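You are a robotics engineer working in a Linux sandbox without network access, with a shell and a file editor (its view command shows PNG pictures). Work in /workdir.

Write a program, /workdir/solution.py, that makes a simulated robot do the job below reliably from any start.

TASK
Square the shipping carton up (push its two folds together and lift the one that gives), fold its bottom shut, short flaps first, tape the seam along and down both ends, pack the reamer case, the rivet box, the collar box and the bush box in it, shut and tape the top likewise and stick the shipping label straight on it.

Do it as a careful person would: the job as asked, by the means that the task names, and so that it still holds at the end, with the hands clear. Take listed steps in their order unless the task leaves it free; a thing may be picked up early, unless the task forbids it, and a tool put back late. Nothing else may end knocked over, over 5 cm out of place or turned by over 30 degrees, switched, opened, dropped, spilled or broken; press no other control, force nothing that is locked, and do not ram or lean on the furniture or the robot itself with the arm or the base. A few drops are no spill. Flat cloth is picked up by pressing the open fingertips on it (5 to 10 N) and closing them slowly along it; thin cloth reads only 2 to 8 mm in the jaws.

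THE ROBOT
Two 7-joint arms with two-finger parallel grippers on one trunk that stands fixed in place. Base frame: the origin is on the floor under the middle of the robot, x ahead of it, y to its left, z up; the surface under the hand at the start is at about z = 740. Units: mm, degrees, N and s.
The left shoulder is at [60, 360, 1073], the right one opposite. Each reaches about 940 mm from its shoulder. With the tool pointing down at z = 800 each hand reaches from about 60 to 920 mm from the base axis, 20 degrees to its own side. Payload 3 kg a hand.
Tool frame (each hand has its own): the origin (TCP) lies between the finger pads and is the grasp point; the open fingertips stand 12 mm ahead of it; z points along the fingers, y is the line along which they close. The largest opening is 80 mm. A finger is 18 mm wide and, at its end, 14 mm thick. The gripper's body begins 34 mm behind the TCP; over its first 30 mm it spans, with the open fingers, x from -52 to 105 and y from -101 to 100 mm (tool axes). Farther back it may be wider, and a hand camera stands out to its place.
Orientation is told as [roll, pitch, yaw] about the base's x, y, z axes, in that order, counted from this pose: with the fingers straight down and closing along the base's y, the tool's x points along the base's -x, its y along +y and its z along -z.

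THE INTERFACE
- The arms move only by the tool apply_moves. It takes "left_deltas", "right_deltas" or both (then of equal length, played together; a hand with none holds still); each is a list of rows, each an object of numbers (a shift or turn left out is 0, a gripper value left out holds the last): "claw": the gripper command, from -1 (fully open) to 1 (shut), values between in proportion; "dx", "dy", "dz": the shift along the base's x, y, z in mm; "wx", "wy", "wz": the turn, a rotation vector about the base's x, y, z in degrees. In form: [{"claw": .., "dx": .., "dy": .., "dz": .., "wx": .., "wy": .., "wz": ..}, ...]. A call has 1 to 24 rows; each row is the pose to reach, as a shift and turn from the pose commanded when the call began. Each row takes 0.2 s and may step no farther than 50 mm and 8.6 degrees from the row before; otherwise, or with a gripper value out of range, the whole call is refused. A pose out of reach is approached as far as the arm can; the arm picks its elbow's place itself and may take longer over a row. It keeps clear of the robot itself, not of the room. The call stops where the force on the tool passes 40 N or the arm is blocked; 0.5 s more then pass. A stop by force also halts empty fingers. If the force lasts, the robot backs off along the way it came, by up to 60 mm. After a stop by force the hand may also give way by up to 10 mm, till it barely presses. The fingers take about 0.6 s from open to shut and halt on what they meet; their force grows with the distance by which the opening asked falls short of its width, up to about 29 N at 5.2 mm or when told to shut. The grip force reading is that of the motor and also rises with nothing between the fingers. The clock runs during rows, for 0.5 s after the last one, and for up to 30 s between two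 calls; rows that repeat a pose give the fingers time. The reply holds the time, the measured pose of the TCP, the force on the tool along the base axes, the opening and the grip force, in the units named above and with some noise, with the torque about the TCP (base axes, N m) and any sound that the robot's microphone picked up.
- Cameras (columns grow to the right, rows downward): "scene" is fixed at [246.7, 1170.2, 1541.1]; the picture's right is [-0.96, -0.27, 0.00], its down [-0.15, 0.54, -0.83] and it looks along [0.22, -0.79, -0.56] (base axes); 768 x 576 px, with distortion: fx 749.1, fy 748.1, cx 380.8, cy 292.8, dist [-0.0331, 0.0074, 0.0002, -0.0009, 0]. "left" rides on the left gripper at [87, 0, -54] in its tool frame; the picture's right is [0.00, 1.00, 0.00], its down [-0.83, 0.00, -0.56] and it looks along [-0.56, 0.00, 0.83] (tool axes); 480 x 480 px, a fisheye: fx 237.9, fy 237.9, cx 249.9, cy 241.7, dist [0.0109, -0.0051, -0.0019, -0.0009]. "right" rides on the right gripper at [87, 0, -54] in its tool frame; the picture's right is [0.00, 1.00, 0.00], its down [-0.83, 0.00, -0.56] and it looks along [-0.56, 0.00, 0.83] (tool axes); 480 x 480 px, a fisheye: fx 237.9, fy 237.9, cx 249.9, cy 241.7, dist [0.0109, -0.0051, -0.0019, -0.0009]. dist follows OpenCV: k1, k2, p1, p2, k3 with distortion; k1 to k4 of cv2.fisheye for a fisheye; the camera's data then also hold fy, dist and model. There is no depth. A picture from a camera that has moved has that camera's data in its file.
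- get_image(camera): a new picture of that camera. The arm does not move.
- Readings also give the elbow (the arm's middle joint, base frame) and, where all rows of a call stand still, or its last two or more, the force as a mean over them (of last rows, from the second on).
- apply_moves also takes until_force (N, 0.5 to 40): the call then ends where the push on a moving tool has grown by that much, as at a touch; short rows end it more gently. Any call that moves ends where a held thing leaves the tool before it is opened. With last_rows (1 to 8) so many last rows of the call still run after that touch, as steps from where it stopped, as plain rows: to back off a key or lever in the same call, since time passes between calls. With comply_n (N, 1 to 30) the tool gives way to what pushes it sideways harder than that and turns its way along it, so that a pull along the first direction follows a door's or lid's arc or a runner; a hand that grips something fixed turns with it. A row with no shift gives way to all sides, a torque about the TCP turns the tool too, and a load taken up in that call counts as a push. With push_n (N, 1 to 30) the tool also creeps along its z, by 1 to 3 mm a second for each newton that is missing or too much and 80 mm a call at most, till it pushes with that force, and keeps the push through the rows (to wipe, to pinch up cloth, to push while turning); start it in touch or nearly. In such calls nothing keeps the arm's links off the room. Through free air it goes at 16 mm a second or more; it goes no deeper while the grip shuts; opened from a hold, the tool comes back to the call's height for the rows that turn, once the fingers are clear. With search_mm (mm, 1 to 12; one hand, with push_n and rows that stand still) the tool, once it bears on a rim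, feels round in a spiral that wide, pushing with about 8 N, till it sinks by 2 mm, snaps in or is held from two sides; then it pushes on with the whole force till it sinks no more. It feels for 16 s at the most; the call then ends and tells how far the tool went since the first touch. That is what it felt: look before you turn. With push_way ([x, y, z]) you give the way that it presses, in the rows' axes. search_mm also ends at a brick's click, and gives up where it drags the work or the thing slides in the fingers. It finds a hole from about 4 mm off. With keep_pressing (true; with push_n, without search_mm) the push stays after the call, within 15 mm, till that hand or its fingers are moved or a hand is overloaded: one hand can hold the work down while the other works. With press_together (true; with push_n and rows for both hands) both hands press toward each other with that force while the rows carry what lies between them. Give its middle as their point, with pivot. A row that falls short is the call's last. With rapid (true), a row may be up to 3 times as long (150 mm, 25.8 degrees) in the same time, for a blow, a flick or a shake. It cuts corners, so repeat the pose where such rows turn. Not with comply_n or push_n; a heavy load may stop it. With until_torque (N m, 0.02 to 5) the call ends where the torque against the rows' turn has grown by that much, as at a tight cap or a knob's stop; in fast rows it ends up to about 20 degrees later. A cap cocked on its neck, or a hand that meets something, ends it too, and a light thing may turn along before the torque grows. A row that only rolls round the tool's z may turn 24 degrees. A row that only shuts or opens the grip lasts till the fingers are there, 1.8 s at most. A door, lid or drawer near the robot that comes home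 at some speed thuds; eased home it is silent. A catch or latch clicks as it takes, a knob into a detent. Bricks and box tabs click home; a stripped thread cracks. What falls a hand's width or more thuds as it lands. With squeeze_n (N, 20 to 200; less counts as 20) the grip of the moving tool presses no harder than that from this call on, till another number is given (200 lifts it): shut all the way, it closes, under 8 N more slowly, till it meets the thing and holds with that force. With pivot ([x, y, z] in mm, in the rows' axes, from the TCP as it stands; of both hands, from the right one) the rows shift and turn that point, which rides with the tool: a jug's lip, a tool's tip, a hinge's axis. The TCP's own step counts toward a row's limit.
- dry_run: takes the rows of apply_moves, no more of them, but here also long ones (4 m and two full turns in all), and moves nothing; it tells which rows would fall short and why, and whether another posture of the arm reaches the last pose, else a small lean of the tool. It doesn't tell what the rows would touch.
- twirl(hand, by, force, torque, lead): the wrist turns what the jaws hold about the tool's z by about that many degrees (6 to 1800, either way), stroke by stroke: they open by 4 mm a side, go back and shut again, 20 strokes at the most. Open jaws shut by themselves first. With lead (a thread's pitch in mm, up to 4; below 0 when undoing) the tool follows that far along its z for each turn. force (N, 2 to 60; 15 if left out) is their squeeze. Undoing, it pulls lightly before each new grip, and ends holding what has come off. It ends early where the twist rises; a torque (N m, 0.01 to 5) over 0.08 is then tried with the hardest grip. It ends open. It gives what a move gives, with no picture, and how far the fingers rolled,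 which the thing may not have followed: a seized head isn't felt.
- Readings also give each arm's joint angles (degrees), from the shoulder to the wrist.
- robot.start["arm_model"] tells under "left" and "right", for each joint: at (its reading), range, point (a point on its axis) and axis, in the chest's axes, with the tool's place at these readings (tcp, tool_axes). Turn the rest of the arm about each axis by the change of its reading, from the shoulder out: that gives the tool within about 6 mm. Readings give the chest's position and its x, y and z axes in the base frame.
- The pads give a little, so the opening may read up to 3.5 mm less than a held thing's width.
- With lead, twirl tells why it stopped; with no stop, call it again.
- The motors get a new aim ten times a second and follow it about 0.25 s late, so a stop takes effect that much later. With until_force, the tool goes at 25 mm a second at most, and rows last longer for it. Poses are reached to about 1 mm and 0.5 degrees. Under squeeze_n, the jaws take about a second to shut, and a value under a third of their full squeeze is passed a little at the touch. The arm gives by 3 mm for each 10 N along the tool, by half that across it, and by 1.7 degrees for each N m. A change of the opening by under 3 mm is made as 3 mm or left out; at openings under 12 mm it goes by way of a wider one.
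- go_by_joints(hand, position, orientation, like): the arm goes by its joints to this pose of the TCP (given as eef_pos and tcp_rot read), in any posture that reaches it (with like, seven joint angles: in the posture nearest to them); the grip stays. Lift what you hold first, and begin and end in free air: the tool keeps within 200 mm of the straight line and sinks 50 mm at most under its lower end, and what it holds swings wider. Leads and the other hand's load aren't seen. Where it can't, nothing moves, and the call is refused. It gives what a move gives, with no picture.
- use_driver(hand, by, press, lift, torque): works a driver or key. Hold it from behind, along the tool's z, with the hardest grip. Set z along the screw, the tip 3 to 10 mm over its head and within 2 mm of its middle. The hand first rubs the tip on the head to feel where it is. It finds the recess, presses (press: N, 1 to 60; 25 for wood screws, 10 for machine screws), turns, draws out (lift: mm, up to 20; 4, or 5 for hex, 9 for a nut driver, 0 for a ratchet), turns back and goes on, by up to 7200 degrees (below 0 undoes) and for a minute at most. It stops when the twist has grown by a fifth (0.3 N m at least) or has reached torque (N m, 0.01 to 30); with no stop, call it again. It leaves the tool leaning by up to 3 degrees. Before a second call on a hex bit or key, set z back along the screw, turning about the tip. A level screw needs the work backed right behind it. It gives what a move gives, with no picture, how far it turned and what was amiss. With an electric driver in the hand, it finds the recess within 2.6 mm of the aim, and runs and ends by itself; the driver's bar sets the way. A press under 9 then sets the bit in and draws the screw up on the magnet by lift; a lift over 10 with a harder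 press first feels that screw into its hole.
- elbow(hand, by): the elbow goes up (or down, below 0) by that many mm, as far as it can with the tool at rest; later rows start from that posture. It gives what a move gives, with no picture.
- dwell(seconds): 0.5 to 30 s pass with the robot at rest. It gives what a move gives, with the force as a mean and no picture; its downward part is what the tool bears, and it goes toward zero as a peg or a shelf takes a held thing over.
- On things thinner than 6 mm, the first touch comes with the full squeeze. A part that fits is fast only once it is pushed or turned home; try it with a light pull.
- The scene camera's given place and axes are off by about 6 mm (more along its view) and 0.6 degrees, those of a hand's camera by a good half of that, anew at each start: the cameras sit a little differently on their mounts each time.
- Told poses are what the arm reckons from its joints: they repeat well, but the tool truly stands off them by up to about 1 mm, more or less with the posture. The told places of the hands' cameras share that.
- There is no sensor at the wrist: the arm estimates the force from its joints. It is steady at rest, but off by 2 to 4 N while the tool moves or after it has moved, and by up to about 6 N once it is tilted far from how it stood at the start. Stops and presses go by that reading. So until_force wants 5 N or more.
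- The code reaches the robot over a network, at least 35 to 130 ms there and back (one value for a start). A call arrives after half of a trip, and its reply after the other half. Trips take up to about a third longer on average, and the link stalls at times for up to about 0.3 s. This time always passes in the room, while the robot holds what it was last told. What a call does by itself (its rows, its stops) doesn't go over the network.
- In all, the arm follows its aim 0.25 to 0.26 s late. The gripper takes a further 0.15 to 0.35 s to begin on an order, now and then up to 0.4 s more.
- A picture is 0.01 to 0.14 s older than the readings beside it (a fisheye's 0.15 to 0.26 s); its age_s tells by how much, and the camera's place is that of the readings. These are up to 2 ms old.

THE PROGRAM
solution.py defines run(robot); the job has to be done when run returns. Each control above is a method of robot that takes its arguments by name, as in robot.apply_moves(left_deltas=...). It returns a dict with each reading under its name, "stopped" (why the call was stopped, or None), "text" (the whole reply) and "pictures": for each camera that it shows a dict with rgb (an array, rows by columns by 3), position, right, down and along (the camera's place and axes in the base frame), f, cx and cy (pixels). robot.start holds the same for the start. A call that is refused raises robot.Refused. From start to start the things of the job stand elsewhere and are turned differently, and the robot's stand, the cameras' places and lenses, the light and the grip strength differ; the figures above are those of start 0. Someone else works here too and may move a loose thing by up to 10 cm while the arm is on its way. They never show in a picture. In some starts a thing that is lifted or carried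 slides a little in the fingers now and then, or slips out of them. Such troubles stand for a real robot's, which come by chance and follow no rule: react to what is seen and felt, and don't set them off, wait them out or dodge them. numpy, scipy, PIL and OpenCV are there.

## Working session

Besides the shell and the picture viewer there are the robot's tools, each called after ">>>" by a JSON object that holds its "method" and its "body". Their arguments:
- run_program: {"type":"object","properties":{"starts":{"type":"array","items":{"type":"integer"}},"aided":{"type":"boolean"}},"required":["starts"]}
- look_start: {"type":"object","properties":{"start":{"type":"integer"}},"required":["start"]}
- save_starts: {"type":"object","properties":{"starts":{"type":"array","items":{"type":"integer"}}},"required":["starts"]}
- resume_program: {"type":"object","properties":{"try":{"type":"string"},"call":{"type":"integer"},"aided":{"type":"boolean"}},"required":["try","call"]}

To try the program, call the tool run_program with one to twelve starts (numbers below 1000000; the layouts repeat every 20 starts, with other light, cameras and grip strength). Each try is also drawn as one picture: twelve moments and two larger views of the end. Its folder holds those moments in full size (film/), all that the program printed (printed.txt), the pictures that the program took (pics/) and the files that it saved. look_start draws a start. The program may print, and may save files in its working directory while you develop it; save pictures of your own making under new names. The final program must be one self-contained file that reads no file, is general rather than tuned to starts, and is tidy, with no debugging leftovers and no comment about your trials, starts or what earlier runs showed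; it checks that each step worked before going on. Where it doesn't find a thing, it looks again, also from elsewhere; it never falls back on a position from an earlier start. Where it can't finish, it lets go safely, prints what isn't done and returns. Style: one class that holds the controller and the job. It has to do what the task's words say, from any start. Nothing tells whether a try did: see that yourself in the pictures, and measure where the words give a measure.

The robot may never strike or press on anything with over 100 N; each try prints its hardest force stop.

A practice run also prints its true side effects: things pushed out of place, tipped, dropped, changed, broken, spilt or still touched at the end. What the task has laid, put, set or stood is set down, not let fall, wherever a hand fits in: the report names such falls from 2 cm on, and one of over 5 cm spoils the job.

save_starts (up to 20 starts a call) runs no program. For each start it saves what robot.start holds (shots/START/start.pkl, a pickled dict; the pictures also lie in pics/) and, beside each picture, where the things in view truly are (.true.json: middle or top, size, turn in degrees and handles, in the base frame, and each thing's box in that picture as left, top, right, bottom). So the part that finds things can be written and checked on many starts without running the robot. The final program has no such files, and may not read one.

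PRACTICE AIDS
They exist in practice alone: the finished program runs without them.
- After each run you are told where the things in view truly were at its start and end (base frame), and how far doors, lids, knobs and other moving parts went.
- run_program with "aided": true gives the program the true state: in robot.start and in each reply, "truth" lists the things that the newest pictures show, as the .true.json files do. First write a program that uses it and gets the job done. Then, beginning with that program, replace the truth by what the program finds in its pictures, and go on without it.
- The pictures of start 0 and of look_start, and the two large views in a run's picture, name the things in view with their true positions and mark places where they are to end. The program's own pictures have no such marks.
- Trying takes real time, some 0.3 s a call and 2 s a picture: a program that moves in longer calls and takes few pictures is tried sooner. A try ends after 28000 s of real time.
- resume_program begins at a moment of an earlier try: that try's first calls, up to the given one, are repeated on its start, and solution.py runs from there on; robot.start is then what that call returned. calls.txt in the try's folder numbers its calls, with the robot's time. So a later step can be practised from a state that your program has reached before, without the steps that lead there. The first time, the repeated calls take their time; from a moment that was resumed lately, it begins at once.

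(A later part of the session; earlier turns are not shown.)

```bash
cd /workdir/src; cat p3_vision.py; sed -n 1,380p p4_job.py
```

```text
    # ---------------------------------------------------------------- looking

    def look(self, *hands):
        views = []
        for hand in hands:
            view = make_view(self.call("get_image", camera=hand)["pictures"][hand], self.opening(hand))
            if hand not in self.wood:
                self.wood[hand] = wood_colour(view)
            view.hand, view.pose = hand, view.told @ self.mount[hand]
            view.colours -= self.wood[hand]
            view.kinds = classify(view.colours)
            views.append(view)
        return views

    def look_over(self, x, y, z, tilt, yaw, opening=80):
        """Views of both hands from poses that mirror each other."""
        self.travel(*(eye((x, y * SIDE[hand], z), tilt, yaw * SIDE[hand]) for hand in HANDS),
                    height=980 if self.foot is None else 1040, opening=opening, hold=1)
        return self.look(*HANDS)

    def seek(self, name, locate, good, views, window, wide=None):
        """What locate finds in the views; unless it fits well, search the table from other places too."""
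        best = locate(views, window)
        for outlook in OUTLOOKS:
            if best[1] < good:
                other = locate(self.look_over(*outlook), self.table() if wide is None else wide)
                best = max(best, other, key=lambda found: found[1])
        require(best[1] > 0.7 * good, f"the {name} cannot be found")
        return best[0]

    def table(self):
        return np.array([self.near_edge, self.leaflet[0, 3] + 130, -650, self.left_edge])

    def survey(self):
        """Look the table over from three sides, true up the cameras and find everything."""
        views = self.look_over(470, 230, 1200, 15, 0, 0)
        views += self.look_over(520, 170, 1050, 25, 40) + self.look_over(520, 310, 1050, 25, -100)
        self.mount = true_mounts(views)
        for view in views:
            view.pose = view.told @ self.mount[view.hand]
        self.leaflet = self.seek("leaflet", locate_leaflet, 0.3, views, (600, 900, -150, 200), (500, 1000, -400, 400))
        self.near_edge, self.left_edge = table_edges(views, self.leaflet)
        self.find_flat(views, (self.near_edge + 100, 750, -300, 350), 0.35)
        self.find_gun(views, (self.near_edge + 20, 650, -620, -150), 0.35)
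        self.find_label(views, (520, 900, -560, -120), 0.26)
        for name in BOXES:
            self.find_box(name, views, self.table() + (0, -100, 350, 0), 0.28)
        self.choose_spot()

    def find_flat(self, views, window, good=0.4):
        self.carton = self.seek("flat carton", locate_flat, good, views, window)

    def find_label(self, views, window, good=0.3):
        self.label = self.seek("label", locate_label, good, views, window)

    def find_gun(self, views, window, good=0.4):
        self.gun = self.seek("tape gun", locate_gun, good, views, window)

    def find_box(self, name, views, window=None, good=0.35):
        """Find a box, which lies flat unless it has tumbled on to a side or an end."""
        taken = self.footprints(name) + self.fixtures()
        taken += [rectangle(self.carton, -108, 108, -78, 78)] if self.foot else []

        def locate(views, window):
            pose, fit = locate_box(views, name, window, BOXES[name], taken)
            options = [(fit + 0.1, fit, pose, BOXES[name])]
            for size in (np.take(BOXES[name], order) for order in ((0, 2, 1), (1, 2, 0)) if name in self.tumbled):
                pose, fit = locate_box(views, name, window, size, taken)
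                options.append((fit, fit, pose, size))
            _, fit, pose, size = max(options, key=lambda option: option[0])
            return (pose, size), fit

        window = around(self.boxes[name][:, 3], 120) if window is None else window
        self.boxes[name], self.sizes[name] = self.seek(name, locate, good, views, window)

    def find_carton(self, flaps):
        """Look at the squared carton from two corners, and from the sides if it is not as expected.

        Returns the views, with the flap angles and the shear that they show.
        """
        hands, views = [hand for hand in HANDS if hand not in self.load], []
        for x, y, tilt, yaw in ((195, 195, 52, -135), (0, 280, 45, -90)):
            self.travel(**{hand: eye(self.carton[:3, 3] + (x * SIDE[hand], y * SIDE[hand], 225), tilt,
                                     yaw + 180 * (hand == "right")) for hand in hands}, height=1030, hold=1)
            views += self.look(*hands)
            pose, angles, shear, fit = locate_carton(views, self.carton, -self.foot, flaps)
            if len(views) > 1 and fit > 0.3 and np.abs(angles - flaps).max() < 25:
                break
        require(fit > 0.26, "the carton cannot be found")
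        self.carton, self.flaps = pose, flaps
        return SimpleNamespace(views=views, long_flaps=angles[:2], short_flaps=angles[2:], shear=shear)
    # ---------------------------------------------------------------- making room

    def footprint(self, name, pose=None):
        length, width, _ = self.sizes[name]
        pose = self.boxes[name] if pose is None else pose
        return rectangle(pose, -length / 2, length / 2, -width / 2, width / 2)

    def fixtures(self):
        """Outlines of what must stay where it is: gun, label feeder, and the leaflet with what it hides."""
        return [rectangle(self.gun, -62, 80, -14, 14), rectangle(self.gun, 77, 187, -30, 80),
                rectangle(self.gun, 187, 248, -46, 30), rectangle(self.label, -35, 86, -61, 61),
                place(self.leaflet, [(0, -215, 0), (300, -400, 0), (300, 400, 0), (0, 215, 0)])]

    def footprints(self, but):
        return [self.footprint(name) for name in self.boxes if name != but]

    def choose_spot(self):
        """Where the carton is worked on: clear of the fixtures, its near end within the gun's reach."""
        for x in range(560, 400, -5):
            y = math.sqrt(248 ** 2 - (x - 365) ** 2) - 153
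            while clearance(rim(rectangle(level(x, y, 0), -135, 135, -300, 110), 12),
                                 self.fixtures()[:4]) < 15:
                y += 5
            if clearance(rim(rectangle(level(x, y, 0), -135, 135, -260, 110)),
                              self.fixtures()[4:]) > 25:
                break
        self.spot = np.array([max(x, self.near_edge + 130), y])

    def slide_path(self, flat):
        """Poses of the flat carton on its way to the working spot, kept off the fixtures."""
        start, goal = flat @ shift(75, 0, 0), level(*self.spot, TABLE, -90) @ shift(75, 0, 0)

        def path(bulge):
            return [frame(math.sin(math.pi * share) ** 0.5 * bulge) @ blend(start, goal, share)
                    @ shift(-75, 0, 0) for share in np.linspace(0, 1, 13)]

        def merit(bulge):
            rims = [rim(rectangle(pose, -105, 255, -126, 126), 10) for pose in path(bulge)[1:]]
            return min(clearance(np.concatenate(rims), self.fixtures()), 20) - 0.05 * np.abs(bulge).sum()

        return path(max((np.array([x, y, 0]) for x in range(-90, 1, 30) for y in (0, 30, 60)), key=merit))

    def swept(self):
        """Outlines of where the carton and the hands will be while it is slid, squared, turned and packed."""
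        here = level(*self.spot, TABLE)
        outlines = [rectangle(here, -160, 160, -270, 100), rectangle(here, -100, 100, 0, 140),
                    rectangle(here, -45, 45, 0, 155)]
        if self.foot is None:
            outlines += [rectangle(pose, -105, 255, -126, 126) for pose in self.slide_path(self.carton)]
        return outlines

    def reach(self, hand, poses):
        """How far the least convenient of some poses lies within the reach of an arm."""
        return min(min(265 - abs(self.stretch(hand, pose) - 525), 160 - abs(self.heading(hand, pose) + 50 * SIDE[hand]))
                   for pose in poses)

    def room(self, poses, opening, target, carton=None):
        """Least room between a hand in some poses and all things but its target."""
        fingers = rim(rectangle(shift(0, 0, 12), -10, 10, -opening / 2 - 14, opening / 2 + 14), 3)
        body = rim(np.array(HAND_BODY, float), 3)
        points = np.concatenate([place(pose, [*fingers, *body, *(body - 60 * Z)]) for pose in poses])
        solids = [(self.footprint(name), self.sizes[name][2]) for name in self.boxes if name != target]
        solids += list(zip(self.fixtures(), (45, 58, 58, 76)))[3 * (target == "tape gun"):]
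        rooms = [clearance(points[points[:, 2] < TABLE + height + 4], [outline]) for outline, height in solids]
        x, y, z = place(np.linalg.inv(self.leaflet), points).T
        rooms.append(np.maximum(np.abs(y) - 217, 0.59 * z - 0.81 * x - 4).min())
        if self.foot or carton is not None:
            x, y, z = place(np.linalg.inv(self.carton if self.foot else carton), points).T
            flare = 58 * (self.flaps == SPREAD or not self.foot) * np.interp(z, (48, 95, 115, 125), (0, 1, 1, 0))
            rooms.append(np.max([np.abs(x) - 111, np.abs(y) - 80 - flare, z - 130], 0).min())
        return min(rooms)

    def in_the_way(self, name):
        return clearance(rim(self.footprint(name)), self.swept()) < 8 or self.best_grasp(name, True).room < 4

    def make_room(self):
        """Set the boxes aside that lie in the way or could not be taken for packing."""
        self.stand_by()
        views = self.look(*HANDS)
        for name in self.boxes:
            self.find_box(name, views, good=0.25)
        for _ in range(12):
            blocking = [name for name in self.boxes if self.in_the_way(name)]
            if not blocking:
                return
            self.set_aside(min(blocking, key=lambda name: self.best_grasp(name, False).cost
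                               - 0.2 * self.boxes[name][1, 3]))
        raise Trouble("the boxes could not be moved out of the way")

    def free_place(self, name):
        others, fixtures, swept, options = self.footprints(name), self.fixtures(), self.swept(), []
        for x, y, yaw in itertools.product(np.arange(self.near_edge + 50, 760, 15),
                                           np.arange(self.spot[1] + 130, self.left_edge - 30, 15), (0, 90)):
            pose = level(x, y, TABLE + self.sizes[name][2], yaw)
            edge = rim(self.footprint(name, pose), 4)
            room = min(clearance(edge, others) - 30, clearance(edge, fixtures) - 35,
                       edge[:, 0].min() - self.near_edge - 20, self.left_edge - edge[:, 1].max() - 20)
            if room > -20:
                options.append((min(room, 8) - 0.01 * (abs(y - self.left_edge) + abs(x - self.spot[0] - 50) / 4), pose))
        for _, pose in sorted(options, key=lambda option: -option[0]):
            if clearance(rim(self.footprint(name, pose)), swept) > 15 and self.best_grasp(name, True, pose).room > 12:
                return pose
        raise Trouble(f"there is no free place for the {name}")

    # ---------------------------------------------------------------- handling the boxes, with the left hand

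    def best_grasp(self, name, packing, box=None):
        """The best grasp on a box: shallow and at its set place for packing, else deep and anywhere.

        A grip names the size that the jaws span and how far toward the camera they take it.
        """
        box, size, depth = self.boxes[name] if box is None else box, self.sizes[name], 9 if packing else 18
        grips = [(1, offset) for offset in (0, -8, 8, -16, 16)] + [(0, 0)] * (size[0] <= 70)
        carton, options = level(*self.spot, TABLE + 53) if packing else None, []
        for (across, offset), way, lean in itertools.product([PACKED[name][0]] if packing else grips, (-1, 1),
                                                             (0, -5, 5, -10, 10)):
            upright = box @ turn(Z, 90 * (1 - across)) @ tool((way * offset, 0, 12 - depth + abs(lean) / 4), -Z, way * X)
            pose, opening = upright @ turn(X, lean), min(80, size[across] + 16)
            room = min(self.room(descent(pose), opening, name, carton), self.reach("left", descent(pose)))
            cost = (30 * max(0, 8 - room) + abs(self.heading("left", pose) + 40) / 4
                    + 2 * abs(lean) + 3 * abs(offset) * (not packing) + 50 * (1 - across))
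            options.append(SimpleNamespace(cost=cost, room=room, upright=upright, pose=pose, opening=opening,
                                           span=size[across], depth=depth))
        return min(options, key=lambda option: option.cost)

    def carry(self, goal, **options):
        """Lead the left hand low over the boxes where its way is clear, else above everything."""
        start = self.aim["left"]
        for height in (0, 830, 900, 960, 1040):
            corners = [start] + self.route("left", goal, max(height, goal[2, 3]))
            way = [blend(*pair, share) for pair in zip(corners[1:3], corners[2:4]) for share in np.linspace(0.1, 1, 10)]
            short = np.linalg.norm(goal[:2, 3] - start[:2, 3]) < 20 and apart(start, goal)[1] < 15
            if short or height and self.room(way + raised(way, -35), 80, self.load.get("left", [""])[0]) > 12:
                break
        self.travel(left=goal, height=max(height, goal[2, 3]), **options)

    def hover(self, name, packing):
        """Follow a box until it is seen where it was expected. Returns the grasp, if there is room for one."""
        self.travel(right=frame((420, -540, 1100), DOWN))
        moved = True
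        for _ in range(6):
            before, grasp = self.boxes[name], self.best_grasp(name, packing)
            if grasp.room < 0 or not moved:
                return grasp if grasp.room >= 0 else None
            self.carry(shift(0, 0, 90) @ grasp.pose, opening=grasp.opening, hold=1)
            self.find_box(name, self.look("left"))
            moved = apart(before, self.boxes[name])[0] > 15
        raise Trouble(f"the {name} does not stay in one place")

    def pick(self, name, grasp):
        """Grasp a box and lift it. Returns the tool's pose in the frame of the box's top."""
        self.carry(shift(0, 0, grasp.depth + 8) @ grasp.pose, opening=grasp.opening, mm=25)
        require(not self.move(left=grasp.pose, mm=5, hold=1, until_force=10), f"the fingers missed the {name}")
        require(abs(self.grip("left", 0, 3) - grasp.span) < 5, f"the fingers did not close on the {name}")
        box, held = self.boxes[name], np.linalg.inv(self.boxes[name]) @ grasp.upright
        self.load["left"] = name, lambda: self.set_down(name, held, box)
        self.move(left=shift(0, 0, 45) @ grasp.upright, mm=15)
        require(self.opening("left") > grasp.span - 5, f"the {name} slipped out")
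        return held

    def release(self, hand, extra):
        self.grip(hand, min(80, self.opening(hand) + extra))
        del self.load[hand]

    def set_down(self, name, held, box):
        pose = max((box @ turn(Z, half) @ held for half in (0, 180)),
                   key=lambda pose: min(8, self.room(descent(pose), self.opening("left") + 14, name))
                   - abs(self.heading("left", pose) + 40) / 120)
        self.carry(shift(0, 0, 16) @ pose)
        self.move(left=shift(0, 0, -1) @ pose, mm=4, hold=1, until_force=8)
        self.release("left", 14)
        self.move(left=shift(0, 0, 90) @ pose, hold=1)
        self.boxes[name] = box

    def drag(self, name):
        """Press on a box that there is no room to grasp, and draw it into the open."""
        box, options = self.boxes[name], []
        for angle, distance in itertools.product(range(0, 360, 20), (50, 90, 130)):
            way = rot(Z, angle) @ X
            poses = [leaning(way, 32, box[:3, 3] + (10 + step) * way) for step in np.linspace(0, distance, 5)]
            goal = frame(distance * way) @ box
            edge = np.concatenate([rim(self.footprint(name, blend(box, goal, share))) for share in (0.3, 0.65, 1)])
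            room = min(self.room(poses + raised(poses, 15) + descent(poses[-1]), 20, name),
                       clearance(edge, self.footprints(name) + self.fixtures()),
                       edge[:, 0].min() - self.near_edge, self.left_edge - edge[:, 1].max(),
                       self.reach("left", poses + descent(poses[-1])))
            options.append((min(room, 10), room, poses, goal, distance))
        options = sorted(options, key=lambda option: -option[0])[:16]
        _, room, poses, goal, _ = max(options, key=lambda option: 3 * option[0] - option[4] / 20
                                      + min(self.best_grasp(name, False, option[3]).room, 25))
        require(room > -6, f"there is no room to get at the {name}")
        self.carry(shift(0, 0, 150) @ poses[-1], opening=80, hold=1)
        self.find_box(name, self.look("left"), good=0.25)
        if apart(box, self.boxes[name])[0] < 12:
            self.move(left=raised([poses[-1], poses[0]], 15), opening=20, mm=25)
            require(self.move(left=shift(0, 0, -12) @ poses[0], mm=2, until_force=7), f"the fingers missed the {name}")
            self.move(left=frame(goal[:3, 3] - box[:3, 3] - Z) @ self.aim["left"], mm=12, hold=1)
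            self.move(left=raised(poses[-1:], 20) + raised(poses[-1:], 150), opening=20, hold=1)
            self.boxes[name] = goal

    def set_aside(self, name):
        """Carry a box to a free place, or at least get it a step nearer to that."""
        grasp = self.hover(name, False)
        if grasp is None:
            self.drag(name)
        else:
            goal = self.free_place(name)
            self.set_down(name, self.pick(name, grasp), goal)
            self.find_box(name, self.look("left"))

    # ---------------------------------------------------------------- squaring and turning

    def slide_flat(self):
        """Press the fingertips of both hands on the flat carton and slide it to the working spot."""
        def hands(pose, height):
            return [pose @ between @ tool(125 * outward + height * Z, -Z, outward) for outward in (-X, X)]

        for _ in range(8):
            before, between = self.carton, shift(75, 0, 0) @ turn(Z, wrap(-90 - yaw_of(self.carton)) / -2)
            self.travel(*hands(before, 160), height=900, opening=60, hold=1)
            self.find_flat(self.look(*HANDS), around(place(before, (75, 0, 0)), 120))
            path = self.slide_path(self.carton)
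            far, angle = apart(path[0], path[-1])
            if far < 10 and angle < 3:
                return
            if apart(before, self.carton)[0] > 20:
                if any(self.in_the_way(name) for name in self.boxes):
                    self.make_room()
                continue
            self.both([hands(self.carton, 45)])
            self.both([hands(self.carton, 24)], mm=5)
            self.both([hands(self.carton, 24)], hold=5, push_n=9)
            self.both([hands(pose, 24) for pose in path], mm=15, deg=5, hold=1, push_n=9)
            self.both([hands(path[-1], 80)], hold=1)
            self.aim = {hand: self.pose(hand) for hand in HANDS}
            self.carton = path[-1]
        raise Trouble("the flat carton could not be slid to the working spot")

    @staticmethod
    def on_folds(flat, angle, lift, pinch, lean_left=0.0, lean_right=0.0):
        """Both hands on the folds of a carton opened by angle, its front wall lifted by lift."""
        corner = np.array([105, 0, 3 * max(cos(lift), cos(angle - lift))])
        first = corner + 210 * np.array([-cos(lift), 0, sin(lift)])
        second = corner + 150 * np.array([cos(angle - lift), 0, sin(angle - lift)])
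        inward = pinch * (second - first) / np.linalg.norm(second - first)
        card_left = 3 * max(sin(lift + lean_left), sin(angle - lift - lean_left))
        card_right = 3 * max(sin(angle - lift + lean_right), sin(lift - lean_right))
        left = frame(first + inward, rot(Y, -lean_left)) @ tool((-9 - card_left, 0, 11), -Z, -X)
        right = frame(second - inward, rot(Y, lean_right)) @ tool(
            (9 + card_right, 0, 11 - 5 * min(1, angle / 30) * (angle > lift)), -Z, X)
        left[2, 3] = max(left[2, 3], 1.5 + 12 * cos(lean_left) + 9 * sin(lean_left))
        return flat @ left, flat @ right

    def square(self, overbend=134):
        """Push the folds together, lift the one that gives, and bend past square so that it stays."""
        self.make_room()
        self.slide_flat()
        flat = self.carton

        def beside(off, height):
            return (flat @ tool((-105 - off, 0, height), -Z, -X), flat @ tool((255 + off, 0, height), -Z, X))

        def opened(angle, lift=None):
            if lift is None:
                lift = np.interp(angle, (22, 40, 60, 90, 110, 130, 150), (22, 28, 30, 39, 48, 62, 74))
            return self.on_folds(flat, angle, lift, 1.5, min(42, max(0, angle - lift - 47)), max(0, lift - 47))

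        self.stand_by(yaw=90, opening=60)
        self.both([beside(22, 150), beside(22, 30)])
        self.both([beside(22, 14)], mm=8)
        self.both([beside(9, 14)], mm=4)
        self.both([self.on_folds(flat, 0, 0, 11)], mm=2, hold=2)
        self.both([self.on_folds(flat, a, a, pinch) for a, pinch in ((3, 11), (7, 11), (14, 6), (22, 3))], mm=3)
        self.both([self.on_folds(flat, a, lift, 3) for a, lift in ((30, 26), (40, 28), (50, 29))], mm=8)
        self.both([opened(angle) for angle in np.linspace(60, overbend, 10)], mm=12, hold=1)
        self.call("dwell", seconds=20)
        self.both([opened(angle) for angle in np.linspace(overbend, 104, 6)]
                  + [opened(*pair) for pair in np.linspace((104, 45), (88, 4), 5)], mm=15, hold=1)
        outward = flat[:3, 0]
        self.move(right=frame(55 * outward - 5 * Z) @ self.aim["right"], mm=8)
        self.move(left=frame(-25 * outward) @ self.aim["left"], mm=6, hold=1)
        self.carton, self.foot = flat @ shift(12, 0, 78) @ turn(X, 90), 126
        require(abs(self.find_carton(OPEN).shear) < 11, "the carton did not stay square")

    def tip_over(self, start, half_width, across, grasp, goal, turning=90):
        """Pinch two walls, turn the carton about the line between the hands and set it down at goal.

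        start has x from the left hand to the right one and z up; its -y side comes up.
        across holds the carton's reach from that line toward +y and toward -z.
        """
        up = np.array([0, -sin(45), cos(45)])

        def hands(pose, off):
            pair = []
            for outward in (-X, X):
                z, x = -(outward + up) * sin(45), (outward - up) * sin(45)
                pair.append(pose @ tool(outward * (half_width + off) + (0, *grasp) - 12 * z + 9 * x, z, x))
            return pair

        path = []
        for share in np.linspace(0, 1, 16):
            angle = share * turning
            height = TABLE + across[0] * sin(angle) + across[1] * cos(angle) + 10
            where = start[:2, 3] + (goal - start[:2, 3]) * share
            yaw = -90 + wrap(yaw_of(start) + 90) * (1 - share)
            path.append(level(*where, height, yaw) @ turn(X, -angle))
        self.stand_by(yaw=90, opening=60)
        self.both([raised(hands(start, 45), 60), hands(start, 30)])
        self.both([hands(start, 10)], mm=10)
        self.both([hands(start, -4)], mm=2.5, hold=2)
        self.both([hands(pose, -4) for pose in path], mm=15, hold=1)
        landed = shift(0, 0, -9.5) @ path[-1]
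        self.both([hands(landed, -4)], mm=4, hold=1)
        self.both([hands(landed, 30)], mm=8)
        self.both([raised(hands(landed, 60), 50)])

    def put_right(self):
        """Lift the standing carton back to the working spot if it has come off it."""
        home = level(*self.spot, TABLE + self.foot)
        far, angle = apart(self.carton, home)
        if far > 25 or angle > 8:
            self.tip_over(self.carton @ turn(Z, -90), 78, (108, self.foot), (0, 25), self.spot, 0)
            self.carton = home
            self.find_carton(self.flaps)

    def stand_up(self):
        """Stand the tube on its top flaps."""
        self.tip_over(self.carton @ turn(X, -90), 108, (126, 78), (0, 25), self.spot)
        self.carton = level(*self.spot, TABLE + self.foot, -90)
        self.find_carton(OPEN)

    def swing_round(self):
        """Turn the carton by a flap until its seam will point at the robot."""
        grasp, goal = tool((0, 76.5, 113), -Z, X), level(*self.spot, TABLE + self.foot, -180)
        self.stand_by(yaw=90, opening=40)
        self.move(right=[self.carton @ shift(0, 0, 60) @ grasp, self.carton @ grasp])
        require(self.grip("right", 0, 4) < 6, "the fingers missed the flap")
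        self.move(right=[blend(self.carton, goal, share) @ shift(0, 0, 1) @ grasp
                         for share in np.linspace(0, 1, 13)], mm=20, hold=1)
        self.grip("right", 30)
        self.move(right=goal @ shift(0, 0, 60) @ grasp)
        self.carton = goal @ turn(Z, 180)
        self.find_carton(OPEN)

    def lay_down(self):
        """First quarter turn, about the long walls' middles: the taped end goes toward the leaflet."""
        self.tip_over(self.carton @ turn(Z, -90), 78, (108, 126), (0, 15), self.spot + (20, 0))
        self.carton = level(self.spot[0] + 20, self.spot[1], TABLE + 108) @ turn(Y, 90)
        self.find_carton(CLOSED)

    def set_upright(self):
        """Second quarter turn: the taped end goes down."""
        self.tip_over(self.carton @ turn(Y, -90) @ turn(Z, -90), 78, (54, 108), (-25, 0), self.spot)
        self.carton, self.foot = level(*self.spot, TABLE + 53), 53
        self.find_carton(OPEN)

    # ---------------------------------------------------------------- folding

    def on_long_flap(self, outward, angle, reach, lean, off=0.0, inside=False):
        """Fingers on a long flap that is folded in by angle, reach from its hinge, off short of it."""
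        hinge = 75 * outward + 51 * Z
        along, face = Z * cos(angle) - outward * sin(angle), outward * cos(angle) + Z * sin(angle)
        x, z = outward * cos(lean) - Z * sin(lean), -outward * sin(lean) - Z * cos(lean)
        if inside and angle + lean > 0:
            tip = hinge + 75 * along - off * x + (75 - reach) * z
        elif inside:
            tip = hinge + reach * along - off * face
        elif angle + lean < 90:
            tip = hinge + reach * along + (3 + off) * face + 18 * x
        else:
            tip = hinge + (reach - 18) * along + (3 + off) * face
        return self.carton @ leaning(outward, lean, tip)

    def spread(self):
        """Bend both long flaps out, which makes room for the hands."""
        def hands(angle, off=0.0):
            return [self.on_long_flap(outward, angle, 55, 35, off, True) for outward in (Y, -Y)]

        self.put_right()
        self.stand_by(yaw=90, opening=60)
```

```bash
cd /workdir/src; sed -n 380,721p p4_job.py; cat final.py
```

```text
        self.stand_by(yaw=90, opening=60)
        self.both([raised(hands(0, -60), 70), raised(hands(0, 8), 35), hands(0, 8)])
        self.both([hands(angle) for angle in np.linspace(0, -90, 10)], hold=14)
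        self.both([hands(angle) for angle in (-70, -50, -30)]
                  + [raised(hands(-30, -20), 50), raised(hands(-30, -80), 80)])
        require(self.find_carton(SPREAD).long_flaps.max() < -25, "the long flaps did not stay bent out")

    def fold_short_flaps(self):
        """Each hand takes one flap, so that their pushes cancel."""
        def hands(angle, off=0.0, height=0.0):
            reach = np.interp(angle, (0, 30, 55, 80), (60, 56, 40, 33))
            pair = []
            for end, outward in ((-X, Y), (X, -Y)):
                along, face = Z * cos(angle) - end * sin(angle), end * cos(angle) + Z * sin(angle)
                tip = (159 if angle <= 90 else 145) * end + (47 + height) * Z + reach * along + (3 + off) * face
                pair.append(self.carton @ leaning(outward, 30, tip))
            return pair

        self.both([hands(0, 20, 75), hands(0, 12)], opening=80)
        self.both([hands(angle) for angle in (0, 8, 16, 24, 32, 42, 52, 62, 72, 81, 90, 100, 110)], mm=8, hold=10)
        self.both([hands(90), hands(70), hands(50), hands(50, 0, 70)])

    def fold_long_flaps(self):
        """The right hand keeps the short flaps down until the left long flap covers them."""
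        def holder(height, y=-40):
            return self.carton @ leaning(-Y, 10, (0, y, height))

        def on(outward, angle, off=0.0):
            return self.on_long_flap(outward, angle, 62, 55, off)

        def approach(outward):
            return [shift(0, 0, 50) @ on(outward, -55, 45), on(outward, -55, 45), on(outward, -55, 8)]

        self.move(left=[shift(0, 130, 0) @ self.aim["left"], approach(Y)[0]])
        self.move(left=approach(Y)[1:], right=[holder(150), holder(105)])
        self.move(right=holder(42), mm=10, hold=1)
        self.move(left=[on(Y, angle) for angle in np.linspace(-50, 70, 13)], hold=1)
        self.move(right=[holder(95), holder(130, -130)] + approach(-Y))
        self.move(left=[on(Y, angle) for angle in (78, 86, 95)], hold=1)
        self.move(right=[on(-Y, angle) for angle in np.linspace(-50, 95, 15)], hold=1)
        self.call("dwell", seconds=4)
        self.both([(on(Y, angle), on(-Y, angle)) for angle in (80, 65, 50, 35)] + [(on(Y, 35, 60), on(-Y, 35, 60))])

    def fold(self):
        self.stand_by(yaw=90)
        self.fold_short_flaps()
        self.fold_long_flaps()
        seen = self.find_carton(FOLDED)
        require(seen.long_flaps.min() > 25 and seen.short_flaps.min() > 50, "the flaps did not stay folded")

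    # ---------------------------------------------------------------- taping

    def gun_pose(self, origin, x, z, lean, roller, y=0.0):
        """Tool pose that puts the roller at x, y, z of a frame, the handle leaning toward the robot."""
        along = np.array([sin(lean), 0, -cos(lean)])
        axes = np.stack([along, np.cross(-Y, along), -Y], 1)
        return origin @ frame(np.array([x, y, z]) - axes @ roller, axes) @ GUN_GRIP

    def gun_grasp(self, x, way, height=0.0):
        return level(*self.gun[:2, 3], self.gun[2, 3] + height, yaw_of(self.gun)) @ tool((x, 0, 0), -Z, way * X)

    def gun_room(self, poses):
        return min(self.room(poses, 50, "tape gun"), self.reach("right", poses), 10)

    def hover_gun(self):
        """Bring the right hand over the gun and follow it until it is seen where it was expected."""
        for _ in range(5):
            before = self.gun
            above = max((self.gun_grasp(x, way, height) for height in (190, 270) for x, way in ((88, -1), (40, 1))),
                        key=lambda pose: self.gun_room([pose]))
            self.travel(right=above, height=1040, opening=56, hold=1)
            self.find_gun(self.look("right"), around(before[:, 3], 120))
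            if apart(before, self.gun)[0] < 25:
                return
        raise Trouble("the tape gun does not stay in one place")

    @staticmethod
    def gun_swing(gun, x, way, top):
        """Tool poses that raise the handle, held at x, by top degrees while the roller stays on the table."""
        return [level(*gun[:3, 3], yaw_of(gun))
                @ shift(236 - (236 - x) * cos(angle), 0, (247 - x) * sin(angle) + 29 * (cos(angle) - 1))
                @ turn(Y, -angle / 3 if top > 60 else angle / 2) @ tool((0, 0, 0), -Z, way * X)
                for angle in range(0, top + 1, 10)]

    def lift_gun(self, x=53, way=-1, top=0):
        """Grasp the handle and lift the gun. Held far from the roll it pivots in the fingers and hangs."""
        swing = self.gun_swing(self.gun, x, way, top)
        self.travel(right=shift(0, 0, 60) @ swing[0], height=950, opening=50)
        require(not self.move(right=swing[0], mm=5, hold=1, until_force=10), "the fingers missed the tape gun")
        require(abs(self.grip("right", 0, 4) - 22) < 3, "the fingers did not close on the tape gun")
        self.load["right"] = "tape gun", lambda: self.lay_gun(x, way if top < 90 else -way, top)
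        self.move(right=swing + raised(swing[-1:], 30) + raised(swing[-1:], 100 if top else 230), mm=25)

    def lay_gun(self, x=53, way=-1, top=0):
        """Lay the gun in its place; one that hangs straight down is laid over on its other side."""
        swing = self.gun_swing(self.gun_home, x, way, top)
        self.travel(right=shift(0, 0, 100 if top else 230) @ swing[-1], height=0, mm=40, deg=8)
        self.move(right=raised(swing[::-1], 0 if top else 15) if len(swing) < 3 else swing[:0:-1], mm=25)
        self.move(right=shift(0, 0, -1) @ swing[0], mm=4, hold=1, until_force=12)
        self.release("right", 34)
        self.move(right=shift(0, 0, 150) @ swing[0])
        self.gun = self.gun_home

    def stow_gun(self):
        """See that the gun lies in its place; fetch it back and turn it the right way up if it has fallen."""
        for _ in range(5):
            self.hover_gun()
            far, angle = apart(self.gun, self.gun_home)
            if far < 30 and angle < 15:
                self.gun_home = None
                return
            grips = ((-42, 90), (25, 30)) if self.gun[2, 2] < 0 else ((53, 0), (25, 30), (-42, 40))
            x, way, top = max(((x, way, top) for x, top in grips for way in (-1, 1)),
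                              key=lambda grip: self.gun_room(descent(self.gun_grasp(*grip[:2]))))
            require(self.gun_room(descent(self.gun_grasp(x, way))) > -8, "there is no room to grasp the tape gun")
            self.lift_gun(x, way, top)
            self.load["right"][1]()
        raise Trouble("the tape gun could not be put back")

    def feel_roller(self):
        """Touch the table with the roller, which tells how far it stands out from the hand."""
        table = level(*self.spot, TABLE)

        def above(height):
            return self.gun_pose(table, 0, 11 + height, 10, ROLLER, -190)

        self.move(right=[above(110), above(12)], hold=2)
        free = self.force("right")[2]
        require(self.move(right=above(-15), mm=1, until_force=6), "the tape gun has slipped")
        self.call("dwell", seconds=0.5)
        longer = self.pose("right")[2, 3] - above(0)[2, 3] + 0.05 * (self.force("right")[2] - free)
        self.move(right=above(200))
        return ROLLER + longer * X

    def run_tape(self, roller):
        """Up the far wall, along the seam, down the near wall, and tilt the gun to cut."""
        carton = self.carton

        def gun(x, z, lean, y=0.0):
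            return self.gun_pose(carton, x, z, lean, roller, y)

        def on_both_flaps(height):
            return carton @ leaning((-sin(40), cos(40), 0), 30, (-50, 0, height))

        def on_left_flap(height, y=55):
            return carton @ leaning(Y, 50, (0, y, height))

        self.move(left=[on_both_flaps(170), on_both_flaps(110)], opening=60)
        self.move(left=on_both_flaps(62), mm=10)
        self.move(left=on_both_flaps(45), mm=3, hold=1)
        self.move(right=[gun(140, 80, 6, -170), gun(140, 60, 6), gun(132, 6, 6)], hold=1)
        self.move(right=gun(103, 6, 6), mm=4, hold=2)
        self.move(right=gun(103, 46, 6), mm=4)
        self.move(right=[gun(106, 54, 6), gun(108, 60, 6), gun(106, 61.5, 8)], mm=3)
        self.move(right=gun(50, 61, 10), mm=7)
        self.move(left=[on_both_flaps(90), on_left_flap(110, 70), on_left_flap(70)])
        self.move(left=on_left_flap(45), opening=80, mm=5, hold=1)
        self.move(right=[gun(0, 58.5, 25), gun(-60, 56.5, 38), gun(-104, 56, 42)], mm=10)
        self.move(right=[gun(-112, 66, 48), gun(-118, 64, 58), gun(-122, 58, 70), gun(-122, 44, 80)], mm=5, deg=6)
        self.move(right=gun(-113, 44, 80), mm=2, hold=2)
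        self.move(right=gun(-113, 0, 80), mm=4, hold=1)
        self.move(right=[gun(-119, 0, 70), gun(-118, 0, 55)], deg=6)
        self.sounds = ""
        for lean in (46, 39, 32):
            if "snap" not in self.sounds:
                self.move(right=gun(-117, 0, lean), deg=4, hold=1)
        self.move(right=[gun(-150, 0, 40), gun(-150, 90, 25)], mm=20)
        self.move(left=[on_left_flap(90), on_left_flap(170, 160)], right=[gun(-120, 100, 15), gun(-40, 100, 5, -230)])

    def is_taped(self):
        seen = self.find_carton(CLOSED)
        return seen.long_flaps.min() > 62 and taped_share(seen.views, self.carton) > 0.6

    def tape(self):
        if self.gun_home is not None:
            if self.is_taped():
                return
            self.stand_by(yaw=50)
            self.stow_gun()
            self.find_carton(FOLDED)
        self.put_right()
        self.stand_by(yaw=50)
        self.hover_gun()
        self.gun_home = self.gun
        self.lift_gun()
        roller = self.feel_roller()
        self.find_carton(FOLDED)
        self.stand_by(["left"], yaw=50)
        self.run_tape(roller)
        self.lay_gun()
        require(self.is_taped(), "the tape does not run along the seam and down both ends")

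    # ---------------------------------------------------------------- packing

    def pack(self, name):
        """Lower a box into the carton, the hand's body between the short flaps or over the long ones."""
        _, point, camera, pitch = PACKED[name]
        over = self.carton @ tool((*point[:2], 165), -Z, camera) @ turn(Y, pitch)
        self.travel(right=frame((420, -540, 1100), DOWN))
        if name in self.tumbled:
            self.travel(left=over, opening=80, hold=1)
            if seen_inside(*self.look("left"), self.carton, name) > 200:
                del self.boxes[name]
                return
            self.find_box(name, self.look_over(*OUTLOOKS[1]), self.table())
        for _ in range(5):
            grasp = self.hover(name, True)
            if grasp:
                break
            self.set_aside(name)
        require(grasp, f"there is no room to grasp the {name}")
        self.pick(name, grasp)
        pose = shift(0, 0, point[2] - 165 + self.sizes[name][2] - BOXES[name][2]) @ over
        self.travel(left=over, height=over[2, 3])
        self.move(left=shift(0, 0, -55) @ over, mm=20)
        self.move(left=pose, mm=5, hold=1, until_force=12)
        require(self.aim["left"][2, 3] < pose[2, 3] + 12, f"the {name} does not go into the carton")
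        self.release("left", 8)
        self.tumbled.add(name)
        self.move(left=over, mm=20, hold=1)
        pose, _, _, fit = locate_carton(self.look("left"), self.carton, -self.foot, SPREAD, 15)
        if fit < 0.3 or apart(pose, self.carton)[0] > 3 or len(self.boxes) == 1:
            self.find_carton(SPREAD)
        del self.boxes[name]

    # ---------------------------------------------------------------- labelling

    @staticmethod
    def at_edge(origin, pitch, x, z):
        """Tool that points along x of a frame and down by pitch, one finger over the other."""
        along = np.array([cos(pitch), 0, -sin(pitch)])
        return origin @ tool(np.array([x, 0, z]) - 12 * along, along, -Y)

    def take_label(self):
        """Pinch the end of the label that stands out from the feeder and peel it off."""
        def at(x, z):
            return self.at_edge(self.label, 57, x, z)

        for _ in range(5):
            before = self.label
            self.travel(right=self.label @ tool((-30, 0, 140), -Z, -X), opening=40, hold=1)
            self.find_label(self.look("right"), around(before[:, 3], 120))
            if apart(before, self.label)[0] < 25:
                break
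        self.travel(right=at(-55, 70), height=950)
        self.move(right=at(-55, 3), mm=15)
        self.move(right=at(-31, 3), mm=4, until_force=10)
        self.move(right=at(-32, 18), mm=3, hold=1)
        self.grip("right", 0, 4)
        self.move(right=[at(-30, 35), at(-15, 75), at(-10, 130)], mm=6, hold=1)
        _, still_there = locate_label(self.look("right"), around(self.label[:, 3], 20))
        require(still_there < 0.3, "the label stayed on its feeder")

    def label_place(self):
        return self.carton @ shift(0, 36.5, 52)

    def lay_label(self):
        """Let the label's free end stick first, then draw it out straight and lay it down."""
        def at(pitch, x, z):
            return self.at_edge(self.label_place(), pitch, x - 4, z)

        self.travel(right=at(35, -20, 110), height=980, hold=2)
        self.move(right=[at(35, -17, 70), at(38, -27, 50), at(45, -35, 28), at(50, -36, 19)], mm=4, hold=2)
        self.grip("right", 8, 3)
        self.move(right=at(50, -60, 32), mm=3)
        self.move(right=at(50, -110, 100), mm=15)

    def press_label(self):
        def at(x, z):
            return self.label_place() @ tool((x, 0, 12 + z), -Z, -X)

        self.travel(right=at(38, 60), height=930, opening=20)
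        for x in (38, 0, -40):
            self.move(right=at(x, 15))
            self.move(right=at(x, -8), mm=3, until_force=7)
            self.move(right=at(x, 15))
        self.move(right=at(0, 130), opening=80, hold=1)
        seen, fit = locate_label(self.look("right"), around(self.carton[:, 3], 80), 106, 0)
        require(fit > 0.35 and abs(wrap(yaw_of(seen) - yaw_of(self.carton), 180)) < 6,
                "the label does not lie straight on the carton")

    def stick_label(self):
        self.stand_by(yaw=50)
        self.take_label()
        self.lay_label()
        self.press_label()

    # ---------------------------------------------------------------- the job

    def let_go(self):
        """After a mishap: put down what is still held, open the hands and draw them clear."""
        for hand, (name, put_down) in list(self.load.items()):
            with contextlib.suppress(Trouble, self.robot.Refused):
                if self.opening(hand) > 10:
                    self.one(hand, shift(0, 0, max(0, 1000 - self.aim[hand][2, 3])) @ self.aim[hand], mm=20)
                    put_down()
            if self.load.pop(hand, None):
                self.tumbled.add(name)
        for hand in HANDS:
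            with contextlib.suppress(Trouble, self.robot.Refused):
                self.grip(hand, min(80, self.opening(hand) + 20))
                self.one(hand, self.aim[hand] @ shift(0, 0, -50 * (self.aim[hand][2, 3] < 1020)), mm=15)
        for hand in HANDS:
            with contextlib.suppress(Trouble, self.robot.Refused):
                self.stand_by([hand], yaw=50, height=1040)

    def attempt(self, step, tries=4):
        """Run a step; after a mishap let go, see how the carton stands and try again."""
        before = self.carton, self.foot, self.flaps
        for count in range(1, tries + 1):
            try:
                if count > 1:
                    self.carton, self.foot, self.flaps = before
                    if self.foot:
                        self.find_carton(self.flaps)
                return step()
            except (Trouble, self.robot.Refused) as trouble:
                print(f"Trouble: {trouble}")
                self.let_go()
                if count == tries:
                    raise

    def work(self, first=0):
        plan = [
            ("square the carton up", [self.survey, self.square]),
            ("fold the bottom shut", [self.stand_up, self.swing_round, self.spread, self.fold]),
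            ("tape the bottom", [self.tape, self.stow_gun]),
            ("turn the carton over", [self.lay_down, self.set_upright, self.spread]),
            *((f"pack the {name}", [functools.partial(self.pack, name)]) for name in PACKED),
            ("shut the top", [self.fold]),
            ("tape the top", [self.tape]),
            ("stick the label on", [self.stick_label]),
            ("put the tape gun back", [self.stow_gun, self.stand_by]),
        ]
        for index, (_, steps) in list(enumerate(plan))[first:]:
            try:
                for step in steps:
                    self.attempt(step)
            except (Trouble, self.robot.Refused):
                print("Not done: " + "; ".join(task for task, _ in plan[index:]))
                return
        print("The carton is packed, taped and labelled.")


def run(robot):
    Packer(robot).work()
```

```bash
cd /workdir; ls runs/049_start37 runs/049_start37/film runs/049_start37/pics | head -70
```

```text
runs/049_start37:
calls.txt
film
film.png
log.txt
pics
printed.txt
solution.py
state_0140.pkl
state_0173.pkl
v_142_hover_gun_right.pkl
v_144_look_over_left.pkl
v_145_look_over_right.pkl
v_148_hover_gun_right.pkl
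v_161_hover_gun_right.pkl
v_172_hover_gun_right.pkl
v_175_mishap_left.pkl
v_176_mishap_right.pkl

runs/049_start37/film:
00_0s.png
01_28s.png
02_45s.png
03_67s.png
04_89s.png
05_121s.png
06_145s.png
07_198s.png
08_256s.png
09_320s.png
10_376s.png
11_417s.png

runs/049_start37/pics:
176_right.json
176_right.png
179_left.json
179_left.png
180_right.json
180_right.png
183_right.json
183_right.png
198_right.json
198_right.png
211_right.json
211_right.png
213_scene.json
213_scene.png
214_left.json
214_left.png
215_right.json
215_right.png
223_scene.json
223_scene.png
224_left.json
224_left.png
225_right.json
225_right.png
```

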